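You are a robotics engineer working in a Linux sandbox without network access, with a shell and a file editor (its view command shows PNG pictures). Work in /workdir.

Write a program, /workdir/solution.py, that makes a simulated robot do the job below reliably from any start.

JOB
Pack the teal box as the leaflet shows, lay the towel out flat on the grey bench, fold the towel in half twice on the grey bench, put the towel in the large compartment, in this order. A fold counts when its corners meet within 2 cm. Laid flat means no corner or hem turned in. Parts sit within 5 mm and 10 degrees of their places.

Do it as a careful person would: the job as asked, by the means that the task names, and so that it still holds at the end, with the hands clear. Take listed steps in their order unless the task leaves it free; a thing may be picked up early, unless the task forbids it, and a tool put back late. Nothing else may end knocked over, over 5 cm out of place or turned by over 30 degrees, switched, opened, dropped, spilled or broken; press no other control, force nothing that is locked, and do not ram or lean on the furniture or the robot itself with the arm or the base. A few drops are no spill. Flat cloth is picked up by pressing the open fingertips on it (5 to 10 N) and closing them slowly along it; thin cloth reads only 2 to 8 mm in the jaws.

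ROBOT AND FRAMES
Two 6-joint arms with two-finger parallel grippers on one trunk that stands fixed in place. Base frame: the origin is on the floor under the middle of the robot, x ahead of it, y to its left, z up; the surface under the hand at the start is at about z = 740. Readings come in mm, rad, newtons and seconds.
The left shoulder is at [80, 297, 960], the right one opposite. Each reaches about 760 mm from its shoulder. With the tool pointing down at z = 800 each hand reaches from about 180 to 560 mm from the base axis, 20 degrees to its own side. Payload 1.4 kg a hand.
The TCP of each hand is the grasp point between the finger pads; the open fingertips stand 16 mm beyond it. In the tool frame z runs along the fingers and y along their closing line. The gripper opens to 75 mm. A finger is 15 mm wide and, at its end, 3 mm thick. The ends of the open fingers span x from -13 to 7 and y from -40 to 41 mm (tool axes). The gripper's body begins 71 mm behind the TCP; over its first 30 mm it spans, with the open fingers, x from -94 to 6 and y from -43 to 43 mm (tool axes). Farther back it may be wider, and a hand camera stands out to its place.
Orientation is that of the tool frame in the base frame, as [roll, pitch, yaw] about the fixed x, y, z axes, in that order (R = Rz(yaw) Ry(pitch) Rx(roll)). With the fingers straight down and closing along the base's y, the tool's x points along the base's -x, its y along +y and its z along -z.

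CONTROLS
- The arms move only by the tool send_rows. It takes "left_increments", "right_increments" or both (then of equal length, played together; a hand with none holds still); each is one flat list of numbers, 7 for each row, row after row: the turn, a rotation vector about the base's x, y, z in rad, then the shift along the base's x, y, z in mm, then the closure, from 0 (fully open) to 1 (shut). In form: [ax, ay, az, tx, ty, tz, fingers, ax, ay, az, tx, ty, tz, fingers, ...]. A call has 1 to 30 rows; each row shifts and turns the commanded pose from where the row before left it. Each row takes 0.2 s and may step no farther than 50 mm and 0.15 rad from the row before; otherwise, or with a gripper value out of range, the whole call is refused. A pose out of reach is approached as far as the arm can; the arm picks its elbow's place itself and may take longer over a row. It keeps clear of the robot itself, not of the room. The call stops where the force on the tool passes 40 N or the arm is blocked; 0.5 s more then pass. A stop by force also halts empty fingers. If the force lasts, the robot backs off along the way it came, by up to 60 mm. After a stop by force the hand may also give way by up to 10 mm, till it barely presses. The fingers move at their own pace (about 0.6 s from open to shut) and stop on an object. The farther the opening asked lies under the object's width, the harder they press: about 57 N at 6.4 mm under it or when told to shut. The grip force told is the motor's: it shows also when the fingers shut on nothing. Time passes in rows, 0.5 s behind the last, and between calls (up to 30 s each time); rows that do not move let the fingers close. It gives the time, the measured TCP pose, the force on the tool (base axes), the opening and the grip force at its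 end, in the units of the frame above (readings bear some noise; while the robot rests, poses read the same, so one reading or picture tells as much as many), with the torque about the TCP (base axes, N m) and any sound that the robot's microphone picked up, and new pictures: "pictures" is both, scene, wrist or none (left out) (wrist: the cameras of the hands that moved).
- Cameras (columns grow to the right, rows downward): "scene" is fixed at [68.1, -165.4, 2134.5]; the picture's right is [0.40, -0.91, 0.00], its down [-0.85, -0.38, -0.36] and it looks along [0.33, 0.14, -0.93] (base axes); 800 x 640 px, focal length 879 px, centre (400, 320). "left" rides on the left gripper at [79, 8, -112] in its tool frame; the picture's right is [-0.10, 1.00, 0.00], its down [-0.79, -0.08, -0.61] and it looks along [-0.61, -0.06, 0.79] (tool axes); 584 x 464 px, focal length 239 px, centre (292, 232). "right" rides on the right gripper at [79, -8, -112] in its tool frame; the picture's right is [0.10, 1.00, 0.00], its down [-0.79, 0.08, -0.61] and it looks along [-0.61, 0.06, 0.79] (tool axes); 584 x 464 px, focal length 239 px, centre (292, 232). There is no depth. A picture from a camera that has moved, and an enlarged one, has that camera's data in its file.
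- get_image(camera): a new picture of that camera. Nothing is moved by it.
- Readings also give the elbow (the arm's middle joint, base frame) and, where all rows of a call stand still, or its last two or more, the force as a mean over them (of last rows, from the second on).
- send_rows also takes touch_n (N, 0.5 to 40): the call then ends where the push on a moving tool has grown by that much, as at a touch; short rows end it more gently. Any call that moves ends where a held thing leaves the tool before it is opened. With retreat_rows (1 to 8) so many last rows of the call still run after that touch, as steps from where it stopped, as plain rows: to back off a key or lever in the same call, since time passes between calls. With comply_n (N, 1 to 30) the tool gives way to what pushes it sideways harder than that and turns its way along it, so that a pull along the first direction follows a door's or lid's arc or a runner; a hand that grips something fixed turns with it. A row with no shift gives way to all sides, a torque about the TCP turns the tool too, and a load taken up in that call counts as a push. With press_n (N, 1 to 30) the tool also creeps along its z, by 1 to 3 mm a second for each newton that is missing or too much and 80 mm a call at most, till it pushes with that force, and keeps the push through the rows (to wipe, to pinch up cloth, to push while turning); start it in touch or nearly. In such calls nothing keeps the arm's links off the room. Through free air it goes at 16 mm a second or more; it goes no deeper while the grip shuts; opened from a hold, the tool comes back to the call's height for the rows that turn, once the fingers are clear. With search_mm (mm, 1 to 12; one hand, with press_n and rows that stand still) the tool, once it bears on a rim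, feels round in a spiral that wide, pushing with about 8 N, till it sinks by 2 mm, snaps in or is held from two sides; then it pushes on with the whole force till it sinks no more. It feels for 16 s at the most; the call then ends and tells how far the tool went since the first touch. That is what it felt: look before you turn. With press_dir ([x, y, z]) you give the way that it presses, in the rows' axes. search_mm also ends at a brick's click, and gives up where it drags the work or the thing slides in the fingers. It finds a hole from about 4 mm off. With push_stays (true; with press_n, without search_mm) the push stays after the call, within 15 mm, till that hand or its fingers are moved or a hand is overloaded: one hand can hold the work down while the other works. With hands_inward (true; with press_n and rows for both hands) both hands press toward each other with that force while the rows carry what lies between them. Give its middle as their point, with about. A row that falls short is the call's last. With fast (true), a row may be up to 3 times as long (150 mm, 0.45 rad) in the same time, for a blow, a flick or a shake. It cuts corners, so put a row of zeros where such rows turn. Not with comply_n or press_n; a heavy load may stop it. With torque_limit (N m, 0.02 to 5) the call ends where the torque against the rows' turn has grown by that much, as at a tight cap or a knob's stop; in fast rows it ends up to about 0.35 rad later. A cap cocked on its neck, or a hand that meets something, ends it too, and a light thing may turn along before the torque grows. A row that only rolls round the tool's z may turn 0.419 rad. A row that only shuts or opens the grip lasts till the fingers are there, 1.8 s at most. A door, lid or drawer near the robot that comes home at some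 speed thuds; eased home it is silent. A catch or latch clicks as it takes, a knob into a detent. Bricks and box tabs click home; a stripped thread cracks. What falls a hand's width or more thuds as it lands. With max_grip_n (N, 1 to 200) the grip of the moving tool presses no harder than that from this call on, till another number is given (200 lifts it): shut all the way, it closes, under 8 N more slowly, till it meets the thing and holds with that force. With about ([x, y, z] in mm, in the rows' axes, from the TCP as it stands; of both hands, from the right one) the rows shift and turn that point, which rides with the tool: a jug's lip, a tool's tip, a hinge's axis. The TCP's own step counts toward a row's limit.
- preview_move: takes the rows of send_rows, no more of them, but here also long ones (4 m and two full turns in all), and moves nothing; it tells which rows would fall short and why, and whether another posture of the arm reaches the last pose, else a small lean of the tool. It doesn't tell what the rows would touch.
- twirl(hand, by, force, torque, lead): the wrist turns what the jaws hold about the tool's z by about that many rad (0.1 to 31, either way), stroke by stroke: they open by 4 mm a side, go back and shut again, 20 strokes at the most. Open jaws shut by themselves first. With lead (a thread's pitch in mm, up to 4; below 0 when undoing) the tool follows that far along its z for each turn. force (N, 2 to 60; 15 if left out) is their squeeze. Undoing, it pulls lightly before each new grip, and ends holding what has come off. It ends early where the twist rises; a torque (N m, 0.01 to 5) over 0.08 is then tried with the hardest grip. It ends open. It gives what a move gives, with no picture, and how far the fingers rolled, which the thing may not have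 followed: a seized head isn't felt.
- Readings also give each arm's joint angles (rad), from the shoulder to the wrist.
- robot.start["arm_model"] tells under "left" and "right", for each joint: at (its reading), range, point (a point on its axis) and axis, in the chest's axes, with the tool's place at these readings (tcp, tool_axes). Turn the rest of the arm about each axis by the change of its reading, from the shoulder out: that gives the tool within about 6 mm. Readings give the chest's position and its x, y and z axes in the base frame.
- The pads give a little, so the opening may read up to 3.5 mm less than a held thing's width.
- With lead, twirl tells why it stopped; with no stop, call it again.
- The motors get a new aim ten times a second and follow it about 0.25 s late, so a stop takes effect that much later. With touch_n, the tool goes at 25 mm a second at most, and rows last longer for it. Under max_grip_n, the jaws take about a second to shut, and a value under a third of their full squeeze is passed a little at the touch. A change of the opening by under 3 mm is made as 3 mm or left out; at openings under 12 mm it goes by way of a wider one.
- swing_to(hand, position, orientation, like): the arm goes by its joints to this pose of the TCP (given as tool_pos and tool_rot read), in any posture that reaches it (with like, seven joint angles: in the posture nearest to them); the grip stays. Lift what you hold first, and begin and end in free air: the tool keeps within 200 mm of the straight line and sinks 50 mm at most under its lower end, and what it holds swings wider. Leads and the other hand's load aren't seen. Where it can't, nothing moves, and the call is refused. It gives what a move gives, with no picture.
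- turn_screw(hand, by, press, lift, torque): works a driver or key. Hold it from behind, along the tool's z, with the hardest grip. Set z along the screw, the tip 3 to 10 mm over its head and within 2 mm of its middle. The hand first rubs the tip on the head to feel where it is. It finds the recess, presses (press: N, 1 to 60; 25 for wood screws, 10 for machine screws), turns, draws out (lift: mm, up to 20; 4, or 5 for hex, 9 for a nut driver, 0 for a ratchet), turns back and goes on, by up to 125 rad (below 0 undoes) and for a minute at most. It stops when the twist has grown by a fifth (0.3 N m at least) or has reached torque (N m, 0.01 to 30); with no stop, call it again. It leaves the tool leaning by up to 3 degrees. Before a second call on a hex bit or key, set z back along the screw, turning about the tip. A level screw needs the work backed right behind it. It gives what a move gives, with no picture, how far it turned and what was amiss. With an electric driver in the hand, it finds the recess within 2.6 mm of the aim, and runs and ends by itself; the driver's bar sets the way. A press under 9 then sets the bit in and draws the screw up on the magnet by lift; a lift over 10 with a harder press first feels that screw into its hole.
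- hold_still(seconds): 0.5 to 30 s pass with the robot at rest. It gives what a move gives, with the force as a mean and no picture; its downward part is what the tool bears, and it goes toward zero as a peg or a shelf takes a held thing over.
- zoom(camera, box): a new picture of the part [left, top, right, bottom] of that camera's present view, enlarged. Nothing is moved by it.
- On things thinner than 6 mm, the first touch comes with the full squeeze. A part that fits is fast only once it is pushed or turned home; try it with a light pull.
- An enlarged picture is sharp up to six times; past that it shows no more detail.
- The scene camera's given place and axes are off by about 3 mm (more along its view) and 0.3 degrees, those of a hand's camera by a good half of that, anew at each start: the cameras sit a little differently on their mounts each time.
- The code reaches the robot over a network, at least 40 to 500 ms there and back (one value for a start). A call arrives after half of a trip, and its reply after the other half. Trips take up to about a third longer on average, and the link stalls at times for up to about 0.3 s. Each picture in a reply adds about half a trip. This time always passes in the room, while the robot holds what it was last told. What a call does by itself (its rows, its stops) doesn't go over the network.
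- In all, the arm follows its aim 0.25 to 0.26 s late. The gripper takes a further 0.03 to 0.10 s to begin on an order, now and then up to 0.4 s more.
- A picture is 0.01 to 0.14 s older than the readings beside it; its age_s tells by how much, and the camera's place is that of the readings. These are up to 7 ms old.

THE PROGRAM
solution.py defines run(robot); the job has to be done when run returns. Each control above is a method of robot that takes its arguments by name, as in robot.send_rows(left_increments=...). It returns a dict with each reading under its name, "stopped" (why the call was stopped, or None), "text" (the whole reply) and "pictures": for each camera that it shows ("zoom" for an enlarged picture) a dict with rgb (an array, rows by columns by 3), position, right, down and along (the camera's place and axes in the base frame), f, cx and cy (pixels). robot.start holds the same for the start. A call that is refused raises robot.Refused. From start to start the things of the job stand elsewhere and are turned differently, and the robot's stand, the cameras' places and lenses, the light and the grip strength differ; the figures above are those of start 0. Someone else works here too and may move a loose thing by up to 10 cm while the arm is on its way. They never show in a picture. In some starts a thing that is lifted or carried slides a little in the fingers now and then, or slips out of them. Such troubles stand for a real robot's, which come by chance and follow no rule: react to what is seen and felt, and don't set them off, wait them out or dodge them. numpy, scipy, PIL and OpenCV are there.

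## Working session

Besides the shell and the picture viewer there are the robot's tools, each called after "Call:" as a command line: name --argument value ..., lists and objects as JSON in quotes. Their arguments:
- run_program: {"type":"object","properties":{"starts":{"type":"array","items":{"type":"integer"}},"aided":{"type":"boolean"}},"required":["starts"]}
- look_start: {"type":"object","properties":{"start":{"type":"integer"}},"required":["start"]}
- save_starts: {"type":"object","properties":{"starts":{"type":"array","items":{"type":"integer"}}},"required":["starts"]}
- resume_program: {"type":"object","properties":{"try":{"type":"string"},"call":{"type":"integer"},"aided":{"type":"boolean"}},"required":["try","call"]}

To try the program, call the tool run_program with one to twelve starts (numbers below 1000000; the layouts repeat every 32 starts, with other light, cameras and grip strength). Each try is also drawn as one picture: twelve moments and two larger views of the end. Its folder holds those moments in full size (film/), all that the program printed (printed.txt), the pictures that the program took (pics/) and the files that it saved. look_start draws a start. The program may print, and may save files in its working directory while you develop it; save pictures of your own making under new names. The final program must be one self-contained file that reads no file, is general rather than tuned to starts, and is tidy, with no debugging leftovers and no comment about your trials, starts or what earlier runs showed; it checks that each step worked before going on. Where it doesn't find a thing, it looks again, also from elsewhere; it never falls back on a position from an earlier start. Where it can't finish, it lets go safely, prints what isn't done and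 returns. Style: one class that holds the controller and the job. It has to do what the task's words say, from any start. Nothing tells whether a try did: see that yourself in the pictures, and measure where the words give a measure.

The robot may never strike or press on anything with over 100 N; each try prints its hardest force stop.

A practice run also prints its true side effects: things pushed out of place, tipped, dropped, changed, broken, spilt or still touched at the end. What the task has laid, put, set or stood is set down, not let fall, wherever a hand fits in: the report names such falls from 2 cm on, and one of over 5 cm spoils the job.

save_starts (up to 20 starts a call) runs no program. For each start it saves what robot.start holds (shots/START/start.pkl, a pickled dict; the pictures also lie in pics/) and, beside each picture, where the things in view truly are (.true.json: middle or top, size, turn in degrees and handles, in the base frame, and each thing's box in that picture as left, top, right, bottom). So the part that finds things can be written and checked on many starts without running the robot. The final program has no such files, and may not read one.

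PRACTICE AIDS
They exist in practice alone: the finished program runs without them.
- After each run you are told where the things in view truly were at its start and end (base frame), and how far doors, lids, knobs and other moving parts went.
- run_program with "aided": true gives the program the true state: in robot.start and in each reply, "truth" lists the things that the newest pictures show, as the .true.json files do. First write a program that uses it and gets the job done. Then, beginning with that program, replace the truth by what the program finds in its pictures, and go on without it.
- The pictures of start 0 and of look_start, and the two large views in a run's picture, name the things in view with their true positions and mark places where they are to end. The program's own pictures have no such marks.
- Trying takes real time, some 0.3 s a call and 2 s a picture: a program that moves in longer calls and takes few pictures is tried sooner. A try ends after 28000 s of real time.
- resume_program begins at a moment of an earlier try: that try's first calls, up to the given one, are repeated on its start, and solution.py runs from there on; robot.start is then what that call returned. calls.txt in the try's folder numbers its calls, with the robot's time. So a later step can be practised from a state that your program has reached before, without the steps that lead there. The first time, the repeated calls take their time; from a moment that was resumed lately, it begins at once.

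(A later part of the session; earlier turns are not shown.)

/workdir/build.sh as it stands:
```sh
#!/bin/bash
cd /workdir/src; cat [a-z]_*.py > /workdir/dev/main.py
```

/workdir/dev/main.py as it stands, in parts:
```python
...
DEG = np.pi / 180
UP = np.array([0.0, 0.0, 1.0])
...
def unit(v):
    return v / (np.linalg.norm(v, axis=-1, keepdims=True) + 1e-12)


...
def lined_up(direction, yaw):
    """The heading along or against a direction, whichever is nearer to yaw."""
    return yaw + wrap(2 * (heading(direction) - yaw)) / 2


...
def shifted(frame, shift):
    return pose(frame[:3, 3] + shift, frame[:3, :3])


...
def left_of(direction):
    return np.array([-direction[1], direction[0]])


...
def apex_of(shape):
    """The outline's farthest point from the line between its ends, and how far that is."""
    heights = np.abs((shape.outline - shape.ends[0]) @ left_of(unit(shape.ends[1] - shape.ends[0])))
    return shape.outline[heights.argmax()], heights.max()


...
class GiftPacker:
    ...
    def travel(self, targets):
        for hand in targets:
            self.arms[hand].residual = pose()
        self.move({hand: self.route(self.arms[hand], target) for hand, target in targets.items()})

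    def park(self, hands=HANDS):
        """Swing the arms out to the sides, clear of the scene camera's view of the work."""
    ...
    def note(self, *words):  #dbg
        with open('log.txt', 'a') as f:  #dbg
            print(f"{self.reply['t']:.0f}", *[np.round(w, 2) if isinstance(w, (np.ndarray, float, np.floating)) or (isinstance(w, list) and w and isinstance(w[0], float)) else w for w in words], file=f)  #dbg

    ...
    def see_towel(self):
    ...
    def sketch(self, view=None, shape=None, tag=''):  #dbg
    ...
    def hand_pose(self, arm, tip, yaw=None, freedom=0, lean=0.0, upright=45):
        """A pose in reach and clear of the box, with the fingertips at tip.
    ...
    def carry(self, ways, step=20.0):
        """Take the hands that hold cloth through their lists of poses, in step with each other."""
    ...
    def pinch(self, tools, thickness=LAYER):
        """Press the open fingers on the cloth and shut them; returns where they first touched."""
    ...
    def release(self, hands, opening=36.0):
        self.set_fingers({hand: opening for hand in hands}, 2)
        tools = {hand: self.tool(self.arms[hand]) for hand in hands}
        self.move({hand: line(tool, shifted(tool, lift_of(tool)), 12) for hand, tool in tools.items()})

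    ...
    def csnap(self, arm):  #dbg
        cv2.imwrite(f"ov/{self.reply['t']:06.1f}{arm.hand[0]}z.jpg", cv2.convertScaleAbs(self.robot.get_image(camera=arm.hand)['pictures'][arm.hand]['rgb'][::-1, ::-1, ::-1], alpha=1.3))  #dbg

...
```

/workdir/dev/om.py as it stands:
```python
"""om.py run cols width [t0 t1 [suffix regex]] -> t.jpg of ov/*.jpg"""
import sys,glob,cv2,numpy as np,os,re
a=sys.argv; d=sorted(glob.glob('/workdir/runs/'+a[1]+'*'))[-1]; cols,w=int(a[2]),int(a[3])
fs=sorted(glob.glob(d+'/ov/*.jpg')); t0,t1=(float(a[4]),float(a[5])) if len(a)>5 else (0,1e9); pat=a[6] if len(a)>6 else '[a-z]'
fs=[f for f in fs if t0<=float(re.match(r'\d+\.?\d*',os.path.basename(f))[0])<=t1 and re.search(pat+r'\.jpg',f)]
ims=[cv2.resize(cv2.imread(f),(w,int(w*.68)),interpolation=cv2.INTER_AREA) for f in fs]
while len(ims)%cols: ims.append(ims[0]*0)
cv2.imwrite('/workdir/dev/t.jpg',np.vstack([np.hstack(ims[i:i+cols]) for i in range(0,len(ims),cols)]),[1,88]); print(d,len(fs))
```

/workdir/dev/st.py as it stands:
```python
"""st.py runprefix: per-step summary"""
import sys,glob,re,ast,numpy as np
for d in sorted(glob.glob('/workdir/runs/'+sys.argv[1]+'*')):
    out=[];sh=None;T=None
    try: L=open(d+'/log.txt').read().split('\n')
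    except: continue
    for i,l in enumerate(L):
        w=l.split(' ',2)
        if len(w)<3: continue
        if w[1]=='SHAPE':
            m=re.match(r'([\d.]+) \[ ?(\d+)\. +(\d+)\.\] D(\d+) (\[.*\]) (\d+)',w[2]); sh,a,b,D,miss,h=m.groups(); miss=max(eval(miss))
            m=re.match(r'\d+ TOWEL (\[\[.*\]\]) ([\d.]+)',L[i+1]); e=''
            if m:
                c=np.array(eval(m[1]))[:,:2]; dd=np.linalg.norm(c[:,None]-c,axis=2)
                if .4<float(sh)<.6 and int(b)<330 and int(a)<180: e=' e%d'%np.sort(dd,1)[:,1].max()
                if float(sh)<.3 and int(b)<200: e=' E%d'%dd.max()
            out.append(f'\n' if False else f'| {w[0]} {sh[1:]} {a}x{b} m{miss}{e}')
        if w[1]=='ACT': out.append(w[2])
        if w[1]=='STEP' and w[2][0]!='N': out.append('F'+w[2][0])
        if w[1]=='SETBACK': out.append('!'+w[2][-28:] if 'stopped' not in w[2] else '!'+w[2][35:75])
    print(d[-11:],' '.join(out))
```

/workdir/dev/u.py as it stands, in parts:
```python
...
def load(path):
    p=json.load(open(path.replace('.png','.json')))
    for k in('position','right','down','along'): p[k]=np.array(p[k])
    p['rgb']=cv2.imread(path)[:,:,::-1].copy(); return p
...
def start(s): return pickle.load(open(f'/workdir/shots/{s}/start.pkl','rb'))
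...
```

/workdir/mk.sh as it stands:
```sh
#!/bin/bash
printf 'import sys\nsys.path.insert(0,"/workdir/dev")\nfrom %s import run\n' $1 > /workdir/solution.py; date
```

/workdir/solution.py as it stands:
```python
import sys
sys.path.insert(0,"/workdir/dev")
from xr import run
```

```bash
cd /workdir; cat > dev/xr.txt <<'E'
state='035_start0/st_664.pkl'; steps=0
from main import *
import main
def pre(s):
    for d,yaw,op,F in ((75,0,64,5.),(110,90,64,5.),(110,0,72,7.)):
        main.PINCH_FORCE=F
        sh=s.see_towel(); apex,h=apex_of(sh); n=left_of(unit(sh.ends[0]-sh.ends[1])); n*=np.sign(n@(sh.centre-apex))
        spot=apex+d*n+ (left_of(n)*50 if yaw==0 and d>100 else 0); arm=s.arms['left']; arm.opening=op
        tool=s.hand_pose(arm,(*spot,743),lined_up(n,0)-yaw*DEG,10)
        s.travel({'left':shifted(tool,UP*55)})
        try:
            s.pinch({'left':tool},12); s.csnap(arm); t=s.tool(arm)
            s.carry({'left':[shifted(t,UP*70)]}); s.csnap(arm); s.sketch(tag='up')
            s.carry({'left':[shifted(t,UP*8)]})
        except Setback as e: s.note('SETBACK',e); s.csnap(arm)
        s.release(['left'],50)
E
./build.sh; ./mk.sh xr
```

```text
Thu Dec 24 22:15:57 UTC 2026
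```

Call:
resume_program --try "035_start0" --call 339 --aided true

```text
start 0: the program ran to its end; ended at 773 s after 50 calls; force stops 0; side effects: none; picture: runs/039_start0/film.png
truly, at the start (base frame, mm): foam inlay middle [635.0, 134.0, 750.0], turned 85.0 degrees; orange lotion bottle middle [376.0, 214.0, 772.0], turned 136.0 degrees; blue lotion bottle middle [534.0, 235.0, 772.0], turned -24.0 degrees; green lotion bottle middle [272.0, 22.0, 772.0], turned -104.0 degrees; red lotion bottle middle [483.0, 174.0, 772.0], turned 137.0 degrees; purple wrapped soap middle [333.0, 145.0, 762.0], turned 62.0 degrees; pink wrapped soap middle [491.0, 114.0, 762.0], turned 138.0 degrees; cream wrapped soap middle [290.0, 210.0, 762.0], turned 22.0 degrees; towel middle [428.0, -43.0, 762.0], its own corners [[413.0, 33.0, 766.0], [473.0, -33.0, 743.0], [455.0, 34.0, 743.0], [333.0, -156.0, 744.0]], 27% lying open; grey bench top [595.0, -230.0, 740.0], turned -90.0 degrees; large compartment top [392.0, 380.0, 744.0], turned -90.0 degrees; teal box middle [440.0, 380.0, 758.0], turned -90.0 degrees; pink sample box middle [445.0, 605.0, 748.0], turned 0.0 degrees; white mailer right inner wall middle [310.0, 621.0, 741.0], turned to 0.0 degrees (shut 90.0, open 0.0)
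truly, at the end (base frame, mm): foam inlay middle [538.0, 378.0, 754.0], turned -90.0 degrees; orange lotion bottle middle [559.0, 448.0, 776.0], turned 106.0 degrees; blue lotion bottle middle [560.0, 402.0, 776.0], turned -8.0 degrees; green lotion bottle middle [558.0, 354.0, 776.0], turned 15.0 degrees; red lotion bottle middle [558.0, 308.0, 776.0], turned -177.0 degrees; purple wrapped soap middle [516.0, 441.0, 766.0], turned 90.0 degrees; pink wrapped soap middle [517.0, 378.0, 766.0], turned 90.0 degrees; cream wrapped soap middle [516.0, 315.0, 766.0], turned 90.0 degrees; towel middle [516.0, 15.0, 756.0], its own corners [[390.0, -18.0, 743.0], [492.0, 169.0, 743.0], [429.0, 8.0, 776.0], [526.0, -149.0, 743.0]], 38% lying open; grey bench top [595.0, -230.0, 740.0], turned -90.0 degrees; large compartment top [390.0, 379.0, 744.0], turned -90.0 degrees; white mailer right inner wall middle [310.0, 621.0, 741.0], turned to 0.0 degrees (shut 90.0, open 0.0); white mailer right wall top middle [310.0, 655.0, 741.0], turned to 0.0 degrees (shut 90.0, open 0.0); white mailer right outer wall middle [310.0, 690.0, 741.0], turned to -0.0 degrees (shut 90.0, open 0.0); white mailer right back ear middle [396.0, 700.0, 741.0], turned to 0.0 degrees (shut 90.0, open 0.0); pink sample box middle [445.0, 605.0, 748.0], turned 0.0 degrees
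truly, parts that move: white mailer right inner wall turns from 90 (shut) to 0 (open) degrees: 0 at the start, 0 to 0 on the way, 0 at the end; white mailer right front ear turns from 90 (shut) to 0 (open) degrees: -0 at the start, -0 to -0 on the way, -0 at the end; white mailer right wall top turns from 90 (shut) to 0 (open) degrees: 0 at the start, 0 to 0 on the way, 0 at the end; white mailer right outer wall turns from 90 (shut) to 0 (open) degrees: -0 at the start, -0 to -0 on the way, -0 at the end; white mailer front wall turns from 90 (shut) to 0 (open) degrees: 0 at the start, 0 to 0 on the way, 0 at the end; white mailer right back ear turns from 90 (shut) to 0 (open) degrees: 0 at the start, 0 to 0 on the way, 0 at the end
```

```bash
cd /workdir; d=$(ls -d runs/0* | tail -1); grep -v approach $d/log.txt | cut -c1-170; python dev/om.py $(basename $d) 4 440
```

```text
664 SHAPE 0.53 [282. 316.] D420 [35, 35, 187, 187] 189
664 TOWEL [[372, 3, 743], [553, 221, 744], [418, 6, 748], [571, -202, 744]] 0.56 772.0
676 press [445.1  -2.9 745.4  64.    4.2] None
683 press [447.4  -3.7 744.8   7.    5.1] None
686 carried [446.8  -2.  808.6  -1.2   1.5  -7.6   7. ]
686 TOWEL [[373, -11, 803], [515, 206, 753], [419, 13, 826], [535, -187, 747]] 0.44 829.0
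688 carried [446.3  -2.7 755.8  -1.7   0.8   1.6   7. ]
698 SHAPE 0.45 [222. 334.] D396 [57, 57, 135, 135] 147
698 TOWEL [[379, -35, 756], [518, 208, 748], [413, 2, 766], [536, -188, 745]] 0.48 784.0
712 press [492.2 -36.3 751.2  64.4   3.4] None
715 press [493.7 -37.3 749.7  64.4   4.6] None
718 press [505.5 -39.4 750.1   4.5   5.3] None
721 carried [502.7 -38.3 813.4  -3.1   1.8  -8.6   4.5]
721 TOWEL [[378, -42, 749], [531, 204, 753], [437, -25, 813], [540, -189, 747]] 0.46 837.0
723 carried [503.1 -38.3 756.5  -2.7   1.8  -3.5   4.5]
734 SHAPE 0.46 [217. 345.] D394 [58, 58, 137, 137] 150
734 TOWEL [[384, -45, 751], [531, 205, 750], [432, -23, 775], [539, -189, 745]] 0.49 788.0
747 press [494.9   1.6 746.5  71.8   4.6] None
750 press [494.8   1.6 745.2  71.8   7.5] None
758 press [500.8  10.1 745.7  10.1   8.1] None
761 carried [496.1  13.3 808.6  -4.6   3.3  -9.2  10.1]
761 TOWEL [[410, -31, 791], [493, 166, 748], [437, 13, 851], [510, -134, 743]] 0.33 867.0
763 carried [499.1  11.2 756.8  -1.5   1.2   1.   10.1]
773 SHAPE 0.36 [211. 261.] D318 [46, 46, 83, 83] 121
773 TOWEL [[390, -18, 743], [492, 169, 743], [429, 8, 776], [526, -149, 743]] 0.38 796.0
/workdir/runs/039_start0 13
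```

View /workdir/dev/t.jpg

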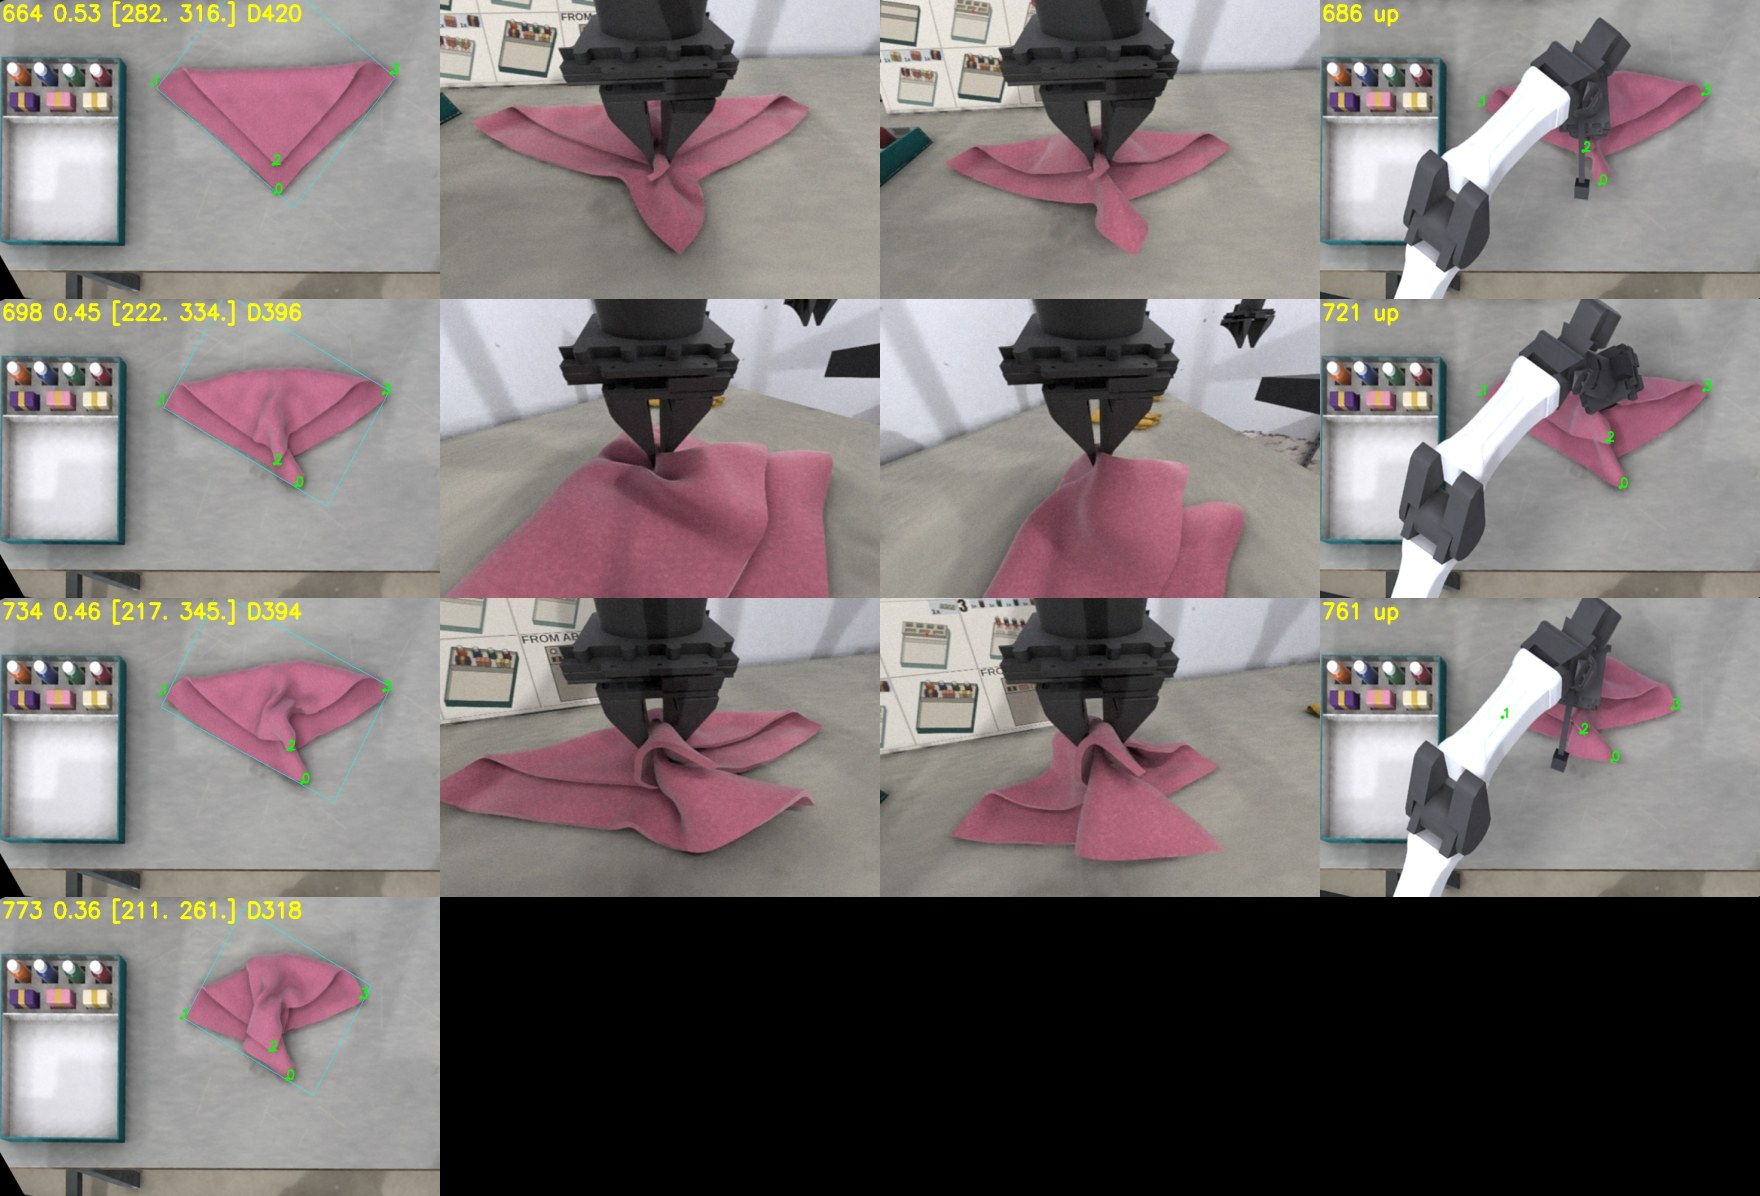

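```bash
cd /workdir; cat > dev/xr.txt <<'E'
state='035_start0/st_664.pkl'; steps=0
from main import *
import main
def pre(s):
    for hand,spot,yaw,op,F in (('left',(495,5),-90,56,3.),('right',(525,-90),45,56,3.),('left',(520,95),-45,56,5.)):
        main.PINCH_FORCE=F
        arm=s.arms[hand]; arm.opening=op
        tool=s.hand_pose(arm,(*spot,743),yaw*DEG,10)
        s.travel({hand:shifted(tool,UP*55)})
        try:
            s.pinch({hand:tool},12); t=s.tool(arm)
            s.carry({hand:[shifted(t,UP*45)]}); s.csnap(arm); s.sketch(tag='up')
            s.carry({hand:[shifted(t,UP*8)]})
        except Setback as e: s.note('SETBACK',e); s.csnap(arm)
        s.release([hand],op); s.park()
E
./mk.sh xr
```

```text
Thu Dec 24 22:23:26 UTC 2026
```

Call:
resume_program --try "035_start0" --call 339 --aided true

```text
start 0: the program ran to its end; ended at 759 s after 40 calls; force stops 0; side effects: none; picture: runs/040_start0/film.png
truly, at the start (base frame, mm): foam inlay middle [635.0, 134.0, 750.0], turned 85.0 degrees; orange lotion bottle middle [376.0, 214.0, 772.0], turned 136.0 degrees; blue lotion bottle middle [534.0, 235.0, 772.0], turned -24.0 degrees; green lotion bottle middle [272.0, 22.0, 772.0], turned -104.0 degrees; red lotion bottle middle [483.0, 174.0, 772.0], turned 137.0 degrees; purple wrapped soap middle [333.0, 145.0, 762.0], turned 62.0 degrees; pink wrapped soap middle [491.0, 114.0, 762.0], turned 138.0 degrees; cream wrapped soap middle [290.0, 210.0, 762.0], turned 22.0 degrees; towel middle [428.0, -43.0, 762.0], its own corners [[413.0, 33.0, 766.0], [473.0, -33.0, 743.0], [455.0, 34.0, 743.0], [333.0, -156.0, 744.0]], 27% lying open; grey bench top [595.0, -230.0, 740.0], turned -90.0 degrees; large compartment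 top [392.0, 380.0, 744.0], turned -90.0 degrees; teal box middle [440.0, 380.0, 758.0], turned -90.0 degrees; pink sample box middle [445.0, 605.0, 748.0], turned 0.0 degrees; white mailer right inner wall middle [310.0, 621.0, 741.0], turned to 0.0 degrees (shut 90.0, open 0.0)
truly, at the end (base frame, mm): foam inlay middle [538.0, 378.0, 754.0], turned -90.0 degrees; orange lotion bottle middle [559.0, 448.0, 776.0], turned 106.0 degrees; blue lotion bottle middle [560.0, 402.0, 776.0], turned -8.0 degrees; green lotion bottle middle [558.0, 354.0, 776.0], turned 15.0 degrees; red lotion bottle middle [558.0, 308.0, 776.0], turned -177.0 degrees; purple wrapped soap middle [516.0, 441.0, 766.0], turned 90.0 degrees; pink wrapped soap middle [517.0, 378.0, 766.0], turned 90.0 degrees; cream wrapped soap middle [516.0, 315.0, 766.0], turned 90.0 degrees; towel middle [527.0, 6.0, 750.0], its own corners [[378.0, 21.0, 743.0], [544.0, 177.0, 747.0], [437.0, 19.0, 748.0], [571.0, -185.0, 743.0]], 52% lying open; grey bench top [595.0, -230.0, 740.0], turned -90.0 degrees; large compartment top [390.0, 379.0, 744.0], turned -90.0 degrees; white mailer right inner wall middle [310.0, 621.0, 741.0], turned to 0.0 degrees (shut 90.0, open 0.0); white mailer right wall top middle [310.0, 655.0, 741.0], turned to 0.0 degrees (shut 90.0, open 0.0); white mailer right outer wall middle [310.0, 690.0, 741.0], turned to -0.0 degrees (shut 90.0, open 0.0); white mailer right back ear middle [396.0, 700.0, 741.0], turned to 0.0 degrees (shut 90.0, open 0.0); pink sample box middle [445.0, 605.0, 748.0], turned 0.0 degrees
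truly, parts that move: white mailer right inner wall turns from 90 (shut) to 0 (open) degrees: 0 at the start, 0 to 0 on the way, 0 at the end; white mailer right front ear turns from 90 (shut) to 0 (open) degrees: -0 at the start, -0 to -0 on the way, -0 at the end; white mailer right wall top turns from 90 (shut) to 0 (open) degrees: 0 at the start, 0 to 0 on the way, 0 at the end; white mailer right outer wall turns from 90 (shut) to 0 (open) degrees: -0 at the start, -0 to -0 on the way, -0 at the end; white mailer front wall turns from 90 (shut) to 0 (open) degrees: 0 at the start, 0 to 0 on the way, 0 at the end; white mailer right back ear turns from 90 (shut) to 0 (open) degrees: 0 at the start, 0 to 0 on the way, 0 at the end
```

```bash
cd /workdir; d=$(ls -d runs/0* | tail -1); grep -v approach $d/log.txt | cut -c1-170; python dev/om.py $(basename $d) 4 400
```

```text
677 press [495.2   2.1 748.4  56.3   2.9] None
684 press [499.4  -0.1 749.5   6.3   4.1] None
687 carried [496.2   2.1 786.1  -3.6   1.8  -8.7   5.9]
687 TOWEL [[385, 9, 743], [561, 206, 747], [453, 33, 758], [572, -194, 744]] 0.49 793.0
689 carried [498.2   1.  758.4  -1.6   0.7   0.6   5.9]
711 press [525.5 -87.2 747.   56.    3.6] None
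714 press [530.4 -86.5 748.8   8.    8.6] None
716 carried [532.2 -86.9 788.9  -3.5  -1.5  -8.8   7. ]
716 TOWEL [[380, -34, 743], [553, 199, 746], [440, -27, 748], [576, -171, 744]] 0.5 813.0
718 carried [534.4 -85.9 761.6  -1.3  -0.5   0.9   7. ]
738 press [520.9  93.3 745.1  55.6   2.8] None
741 press [521.3  93.5 743.9  55.6   5.3] None
744 press [526.4  93.  743.3   7.3   6.4] None
747 carried [526.1  93.8 783.9  -1.2   0.5  -6.8   7.3]
747 TOWEL [[378, 21, 743], [546, 172, 743], [437, 19, 748], [571, -185, 743]] 0.5 807.0
749 carried [528.8  92.  756.8   1.5  -1.3   3.1   7.3]
758 SHAPE 0.50 [234. 287.] D362 [10, 14, 134, 134] 176
758 TOWEL [[378, 21, 743], [544, 177, 747], [437, 19, 748], [571, -185, 743]] 0.52 780.0
/workdir/runs/040_start0 7
```

View /workdir/dev/t.jpg

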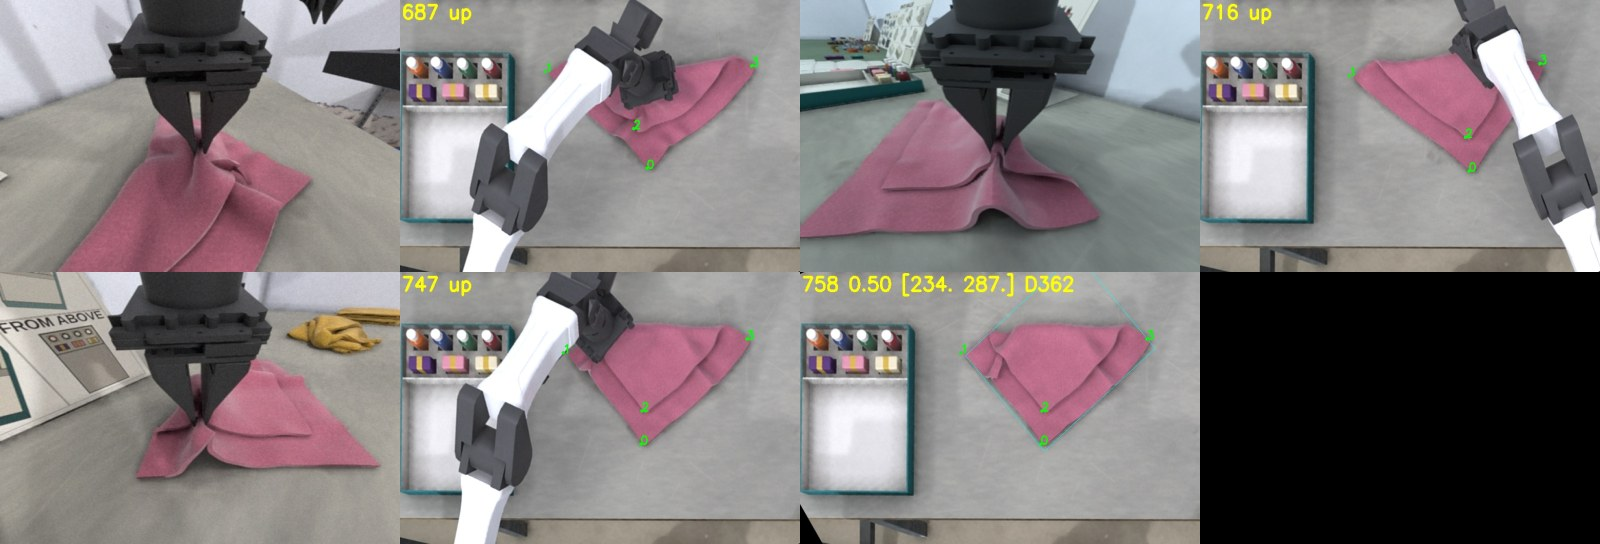

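```bash
cd /workdir; python dev/st.py 036_start30; python dev/st.py 036_start9; python - <<'E'
import pickle,glob,numpy as np
o=[]
for k in range(32):
    s=pickle.load(open(f'shots/{k}/start.pkl','rb')); p=np.array(s['pictures']['scene']['position']); d=p-(400,0,740)
    o.append((round(np.degrees(np.arctan2(d[2],np.hypot(*d[:2])))),k,p.round().astype(int).tolist()))
print(sorted(o)[:14])
E
```

```text
036_start30 !e does not go into its place !e does not go into its place !e does not go into its place !e does not go into its place | 881 .29 176x215 m47 | 916 .34 146x353 m71 !he towel is not where it was | 937 .34 146x351 m71 !he towel is not where it was | 958 .34 146x352 m72 | 1000 .40 166x368 m84 !he towel is not where it was | 1018 .40 166x367 m84 !he towel is not where it was | 1036 .40 166x367 m84 !he towel is not where it was | 1054 .40 166x367 m84 | 1099 .33 150x335 m81 | 1141 .34 139x341 m67 | 1183 .37 150x340 m95 | 1219 .46 177x404 m127 | 1267 .42 202x402 m145 | 1314 .45 263x300 m167 | 1366 .46 200x396 m137 | 1403 .46 201x394 m140 | 1451 .46 205x417 m152 | 1490 .54 208x405 m115 | 1537 .97 301x309 m18 | 1579 .81 258x343 m46 | 1627 .90 297x302 m36 | 1678 .94 299x301 m29 | 1720 .90 293x299 m18 | 1763 .78 255x350 m55 !he towel is not where it was | 1776 .78 255x350 m55 !he towel is not where it was | 1794 .78 255x349 m54 !he towel is not where it was | 1812 .78 255x349 m54 !he towel is not where it was | 1830 .78 255x350 m56 !he towel is not where it was | 1848 .78 255x350 m55 !he towel is not where it was | 1866 .78 255x349 m54 | 1904 .21 147x168 m18 E85 | 1946 .26 143x255 m83 !he towel is not where it was | 1962 .26 143x254 m84 | 1999 .30 198x215 m89 | 2042 .27 99x344 m49 | 2084 .28 118x367 m73 | 2130 .45 195x411 m136 | 2175 .46 201x418 m144 | 2222 .46 203x409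 m145 | 2263 .45 206x400 m142 | 2313 .44 196x421 m144 | 2354 .40 176x377 m90 | 2398 .48 205x418 m143 | 2446 .86 283x312 m28 | 2488 .82 268x338 m42
/036_start9 | 550 .24 149x222 m65 | 588 .25 143x245 m56 | 628 .36 176x277 m98 | 671 .39 148x374 m80 | 722 .43 188x390 m124 | 772 .47 205x409 m138 | 822 .47 204x407 m138 | 868 .47 203x410 m140 | 921 .46 191x412 m136 | 964 .33 132x386 m91 | 1006 .46 184x404 m124 | 1060 .46 201x405 m142 | 1109 .46 200x401 m138 | 1164 .46 202x396 m136 | 1217 .47 201x408 m140 | 1264 .42 193x389 m129 | 1311 .47 200x401 m136 | 1360 .47 204x406 m137 | 1406 .60 260x301 m105 | 1452 .81 269x299 m35 | 1498 .84 296x299 m38 | 1550 .88 290x299 m30 | 1597 .91 291x297 m14 F0 | 1658 .47 147x307 m15 e10 F1 | 1697 .24 150x152 m18 E25 F2 | 1740 .24 160x182 m37 E146 | 1777 .28 184x185 m28 E160 ! arm does not reach that far | 1808 .28 184x184 m28 E160 | 1845 .22 126x257 m58 | 1883 .25 129x280 m56 | 1924 .25 148x241 m59 | 1978 .36 155x272 m41 | 2024 .51 170x374 m62 | 2067 .43 193x390 m130 | 2116 .45 203x385 m136 | 2166 .46 207x390 m142 | 2220 .46 207x389 m140 | 2267 .45 207x400 m142 | 2309 .33 134x357 m51 | 2351 .42 170x342 m108 | 2392 .34 138x345 m82 | 2445 .39 169x357 m119 !he towel is not where it was | 2464 .39 169x356 m120 !he towel is not where it was | 2487 .39 169x356 m120 | 2525 .45 189x352 m127
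[(29, 30, [300, 976, 1286]), (40, 9, [279, 882, 1488]), (44, 1, [395, 749, 1459]), (46, 21, [331, 701, 1476]), (52, 10, [225, 646, 1606]), (67, 29, [-18, -418, 2110]), (69, 11, [-76, -185, 2098]), (69, 14, [-74, -243, 2137]), (69, 20, [-46, -269, 2105]), (71, 7, [-42, -192, 2120]), (71, 23, [33, -281, 2092]), (72, 26, [60, -306, 2113]), (73, 27, [2, -111, 2126]), (74, 17, [171, 220, 1816])]
```

```bash
cd /workdir; python dev/om.py 036_start30 6 300 800 1900 t
```

```text
/workdir/runs/036_start30 30
```

View /workdir/dev/t.jpg

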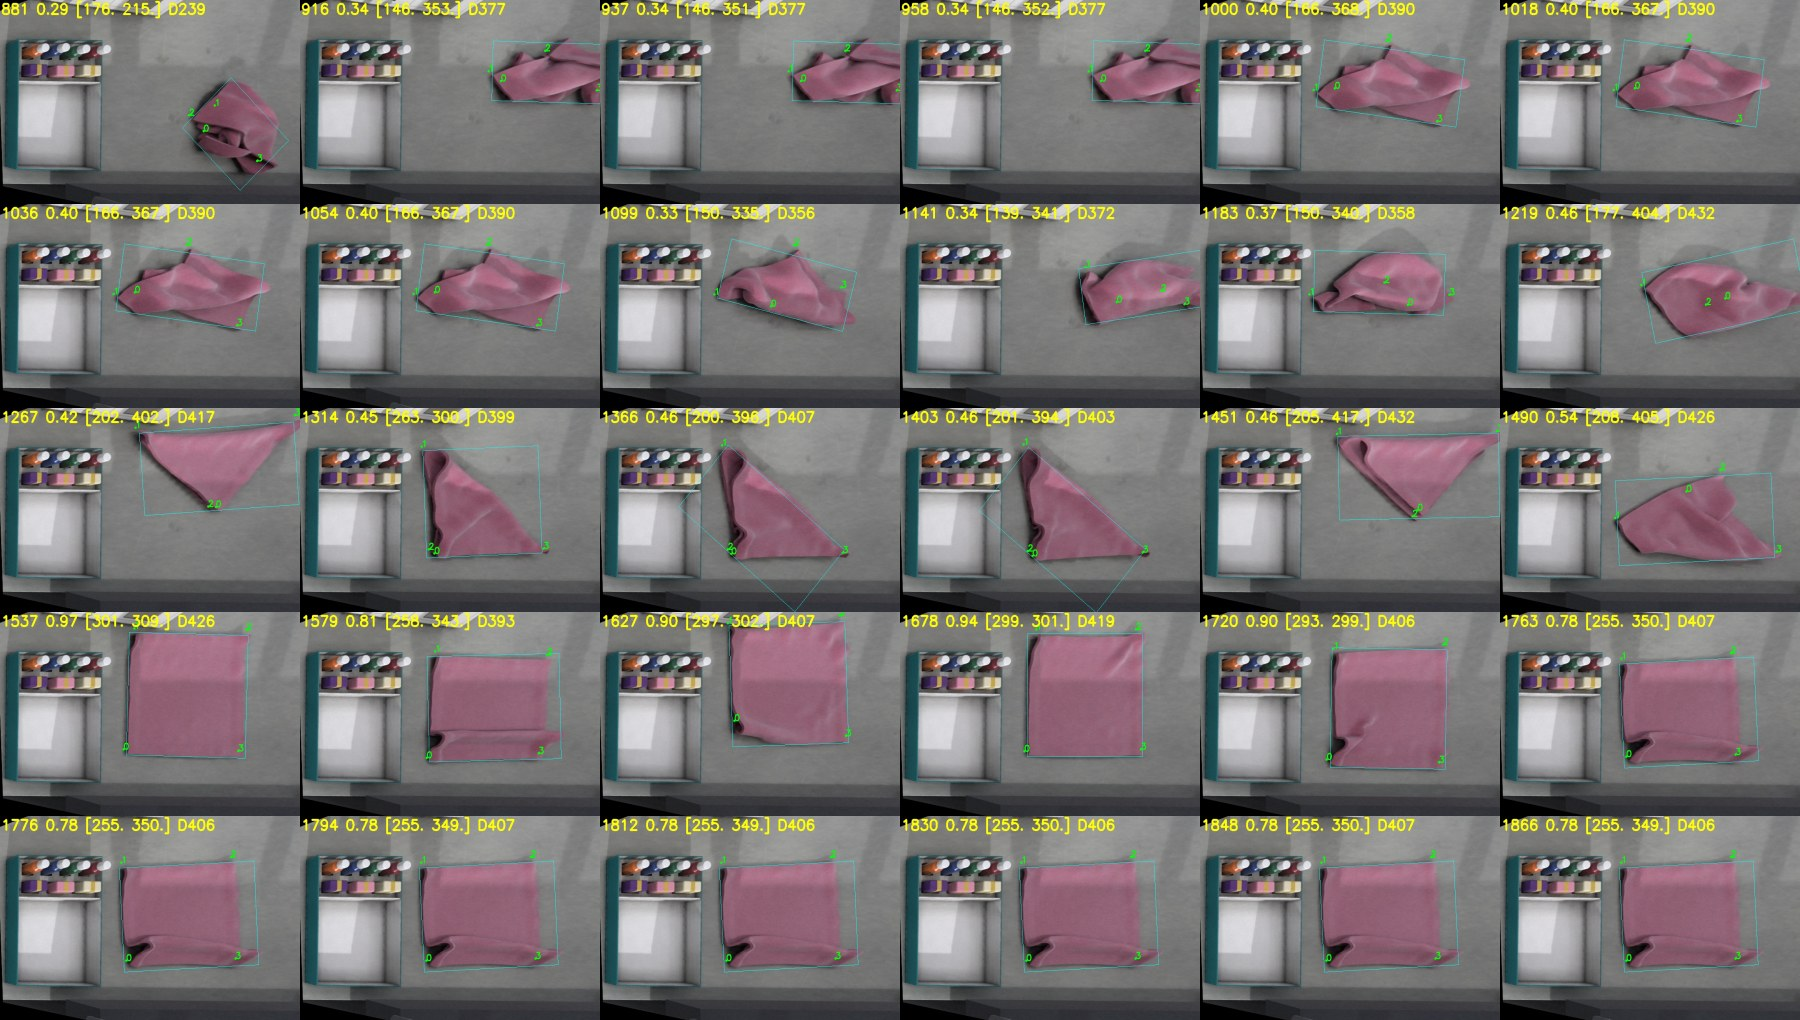

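```bash
cd /workdir; grep -n -E "plan|SETBACK|preview|find " runs/036_start1/log.txt | cut -c1-220 | tail -32; echo; grep -n -A45 "plan purple" runs/036_start30/log.txt | grep -v -E "track|seat " | cut -c1-200 | head -60
```

```text
461:448 plan purple 6 inf None
462:448 plan purple 602 inf None
463:448 plan purple 1723 inf None
464:448 SETBACK no hand reaches the purple
482:448 plan purple 6 inf None
483:448 plan purple 602 inf None
484:448 plan purple 1723 inf None
485:448 SETBACK no hand reaches the purple
503:448 plan purple 6 inf None
504:448 plan purple 602 inf None
505:448 plan purple 1723 inf None
506:448 SETBACK no hand reaches the purple
524:448 plan purple 6 inf None
525:448 plan purple 602 inf None
526:448 plan purple 1723 inf None
527:448 SETBACK no hand reaches the purple
545:448 plan purple 6 inf None
546:448 plan purple 602 inf None
547:448 plan purple 1723 inf None
548:448 SETBACK no hand reaches the purple
566:448 plan purple 6 inf None
567:448 plan purple 602 inf None
568:448 plan purple 1723 inf None
569:448 SETBACK no hand reaches the purple
587:448 plan purple 6 inf None
588:448 plan purple 602 inf None
589:448 plan purple 1723 inf None
590:448 SETBACK no hand reaches the purple
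608:448 plan purple 6 inf None
609:448 plan purple 602 inf None
610:448 plan purple 1723 inf None
611:448 SETBACK no hand reaches the purple

467:464 plan purple 6 1.59 [('left', 22, 0, [411.0, 483.0, 766.0], -1)]
468-464 preview every row is in reach
469-469 look left [ 0.1  0.   0.3 -0.8 -1.1  0.6] {'box': (153, 0.81), 'inlay': (49, 1.0), 'red': (61, 0.98), 'green': (62, 0.9), 'blue': (60, 0.9), 'orange': (24, 1.0), 'cream': (96, 0.99), 'pink': (
470-471 approach [ 0.7  1.  -1.7]
471-471 look left [ 0.1 -0.   0.2 -0.7 -0.7  0.4] {'box': (126, 0.79), 'inlay': (32, 1.0), 'red': (54, 1.0), 'green': (55, 0.93), 'blue': (30, 0.91), 'cream': (91, 0.98), 'pink': (23, 0.98), 'purple':
472-474 approach [ 0.9  0.5 -0.1]
473-476 grip 41.3 35.2
474-476 hold 136 0.94 [-0.1 -0.2  0.  -0.5 -0.2 -0. ] 41.3
475-476 look left [ 0.1 -0.1  0.2 -0.8 -0.5  0.3] {'box': (101, 0.77), 'inlay': (9, 1.0), 'red': (20, 0.9), 'green': (46, 0.85), 'blue': (12, 1.0), 'cream': (87, 0.92), 'pink': (6, 1.0)}
476-476 TRUE purple [-3.  -0.8  0.1] 762.0 0 0.36
477-482 hold 137 0.98 [-0.1 -0.2 -0.1 -0.  -0.   0.1] 41.3
478-482 look left [-0.3  0.1  0.  -0.1 -0.1  0.5] {'box': (200, 0.88), 'inlay': (141, 0.62), 'red': (65, 0.97), 'green': (68, 0.9), 'blue': (4, 1.0), 'cream': (99, 0.97), 'pink': (97, 0.99)}
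479-482 TRUE purple [ 2.9 -0.  -1.3] 839.0 1 0.93
480-484 hold 137 1.0 [-0.1 -0.   0.1 -0.1  0.   0.1] 41.3
481-484 look left [-0.3  0.  -0.   0.2 -0.2  1. ] {'box': (174, 0.87), 'inlay': (156, 0.45), 'red': (63, 0.87), 'green': (67, 0.93), 'blue': (13, 0.85), 'cream': (96, 0.91), 'pink': (97, 0.99)}
482-484 TRUE purple [ 4.3 -0.3 -1.8] 810.0 0 0.44
483-486 approach [0.  0.9 1. ]
484-487 stage (13,) [0.3 0.2 5.1] [0.2 0.  4.4]
485-487 not in [-0.  -0.  -0.   2.5 -0.7 42.2]
486-489 hold 137 0.96 [ 0.1 -0.1  0.1 -0.1  0.1  0.3] 41.3
487-489 look left [-0.2  0.1 -0.   0.1 -0.1  0.3] {'box': (177, 0.84), 'inlay': (160, 0.65), 'red': (64, 0.94), 'green': (66, 0.92), 'blue': (11, 0.55), 'orange': (44, 0.87), 'cream': (96, 1.0), 'pink
488-489 TRUE purple [ 5.2  0.6 -1.3] 798.0 1 0.92
489-491 hold 137 0.96 [ 0.1 -0.1  0.  -0.1  0.1  0.5] 41.3
490-491 look left [-0.1  0.1 -0.  -0.  -0.1  0.4] {'box': (190, 0.76), 'inlay': (153, 0.59), 'red': (65, 0.92), 'green': (67, 0.9), 'blue': (15, 0.47), 'orange': (11, 0.7), 'cream': (97, 0.97), 'pink'
491-491 TRUE purple [ 5.4  0.4 -0.4] 804.0 1 0.47
492-492 approach [ 0.1 -0.3 -1.9]
493-494 stage (13,) [0.8 0.5 4.9] [ 0.  -0.2  2.9]
494-496 stage 0 [ 0.7  1.2 17. ] [-1.1 -0.5 11.6]
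495-496 hold 119 1.0 [-0.  -0.  -0.  -0.1  0.   0.1] 41.3
496-496 look left [-0.3 -0.2 -0.  -0.2 -0.1  1.7] {'box': (163, 0.53), 'inlay': (116, 0.6), 'red': (61, 0.95), 'green': (64, 0.92), 'blue': (5, 0.22), 'orange': (55, 0.88), 'cream': (96, 1.0), 'pink':
497-496 TRUE purple [ 4.2  0.1 -1.7] 786.0 0 0.66
498-496 not in [-0.  -0.   0.  -1.6  0.6 18.3]
499-498 hold 137 0.91 [ 0.   0.1  0.1 -0.1  0.1 -0. ] 41.3
500-498 look left [-0.1 -0.2  0.  -0.2  0.1  0.2] {'box': (169, 0.62), 'inlay': (114, 0.61), 'red': (63, 0.94), 'green': (65, 0.95), 'blue': (11, 0.74), 'orange': (50, 0.86), 'cream': (96, 0.98), 'pin
501-498 TRUE purple [ 4.1  0.  -1.4] 796.0 2 1.04
502-499 hold 137 0.96 [-0.1 -0.1  0.1 -0.1  0.   0.1] 41.3
503-499 look left [-0.1 -0.2 -0.  -0.2  0.1  0.4] {'box': (195, 0.61), 'inlay': (111, 0.64), 'red': (65, 0.89), 'green': (67, 0.9), 'blue': (10, 0.3), 'orange': (13, 0.77), 'cream': (97, 0.98), 'pink'
504-499 TRUE purple [ 4.   0.2 -1.5] 805.0 1 0.42
505-501 approach [ 1.1 -2.9 -0.3]
506-503 approach [-2.2  1.3 -2.5]
507-506 approach [-0.1  1.7 -1. ]
508-508 approach [1.7 1.3 1.9]
509-509 stage (13,) [-2.1 -1.2  5.2] [-1.6 -0.4  3.5]
510-509 not in [-0.   0.   0.  -3.2  0.7 37.5]
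511-511 hold 137 0.85 [-0.  -0.   0.3 -0.1  0.1  0.1] 41.3
512-511 look left [-0.2 -0.1  0.  -0.  -0.1  0. ] {'box': (174, 0.58), 'inlay': (113, 0.68), 'red': (64, 0.94), 'green': (65, 0.82), 'blue': (14, 0.5), 'orange': (49, 0.85), 'cream': (94, 0.99), 'pink
--
564:548 plan purple 6 1.6 [('left', 22, 0, [411.0, 484.0, 766.0], -1)]
565-548 preview every row is in reach
566-553 look left [ 0.1 -0.   0.3 -0.8 -0.7  0.6] {'box': (153, 0.82), 'inlay': (50, 1.0), 'red': (60, 0.92), 'green': (62, 0.92), 'blue': (60, 0.97), 'orange': (28, 1.0), 'cream': (96, 0.93), 'pink':
567-556 approach [-0.5  1.5 -1.3]
568-556 look left [ 0.1  0.   0.3 -0.8 -0.1  0.6] {'box': (127, 0.76), 'inlay': (32, 0.97), 'red': (52, 1.0), 'green': (55, 0.89), 'blue': (30, 0.93), 'cream': (91, 0.97), 'pink': (22, 0.97), 'purple'
569-558 approach [-0.3 -0.1 -0.1]
570-560 grip 41.3 34.3
571-560 hold 136 0.96 [-0.1 -0.2  0.  -0.2 -0.2  0. ] 41.3
572-560 look left [ 0.   0.   0.3 -1.1  0.   0.4] {'box': (99, 0.77), 'inlay': (9, 1.0), 'red': (19, 0.89), 'green': (46, 0.96), 'blue': (11, 1.0), 'cream': (87, 0.9), 'pink': (5, 1.0)}
573-560 TRUE purple [-3.2 -0.5 -0.1] 762.0 0 0.37
574-566 hold 136 0.97 [-0.  -0.2 -0.  -0.   0.   0.1] 41.3
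575-566 look left [-0.3  0.1  0.  -0.1 -0.2  0.8] {'box': (199, 0.89), 'inlay': (140, 0.85), 'red': (65, 0.94), 'green': (67, 0.76), 'blue': (3, 1.0), 'cream': (99, 0.98), 'pink': (97, 0.99)}
576-566 TRUE purple [ 1.9 -0.5 -1.7] 839.0 1 0.71
```

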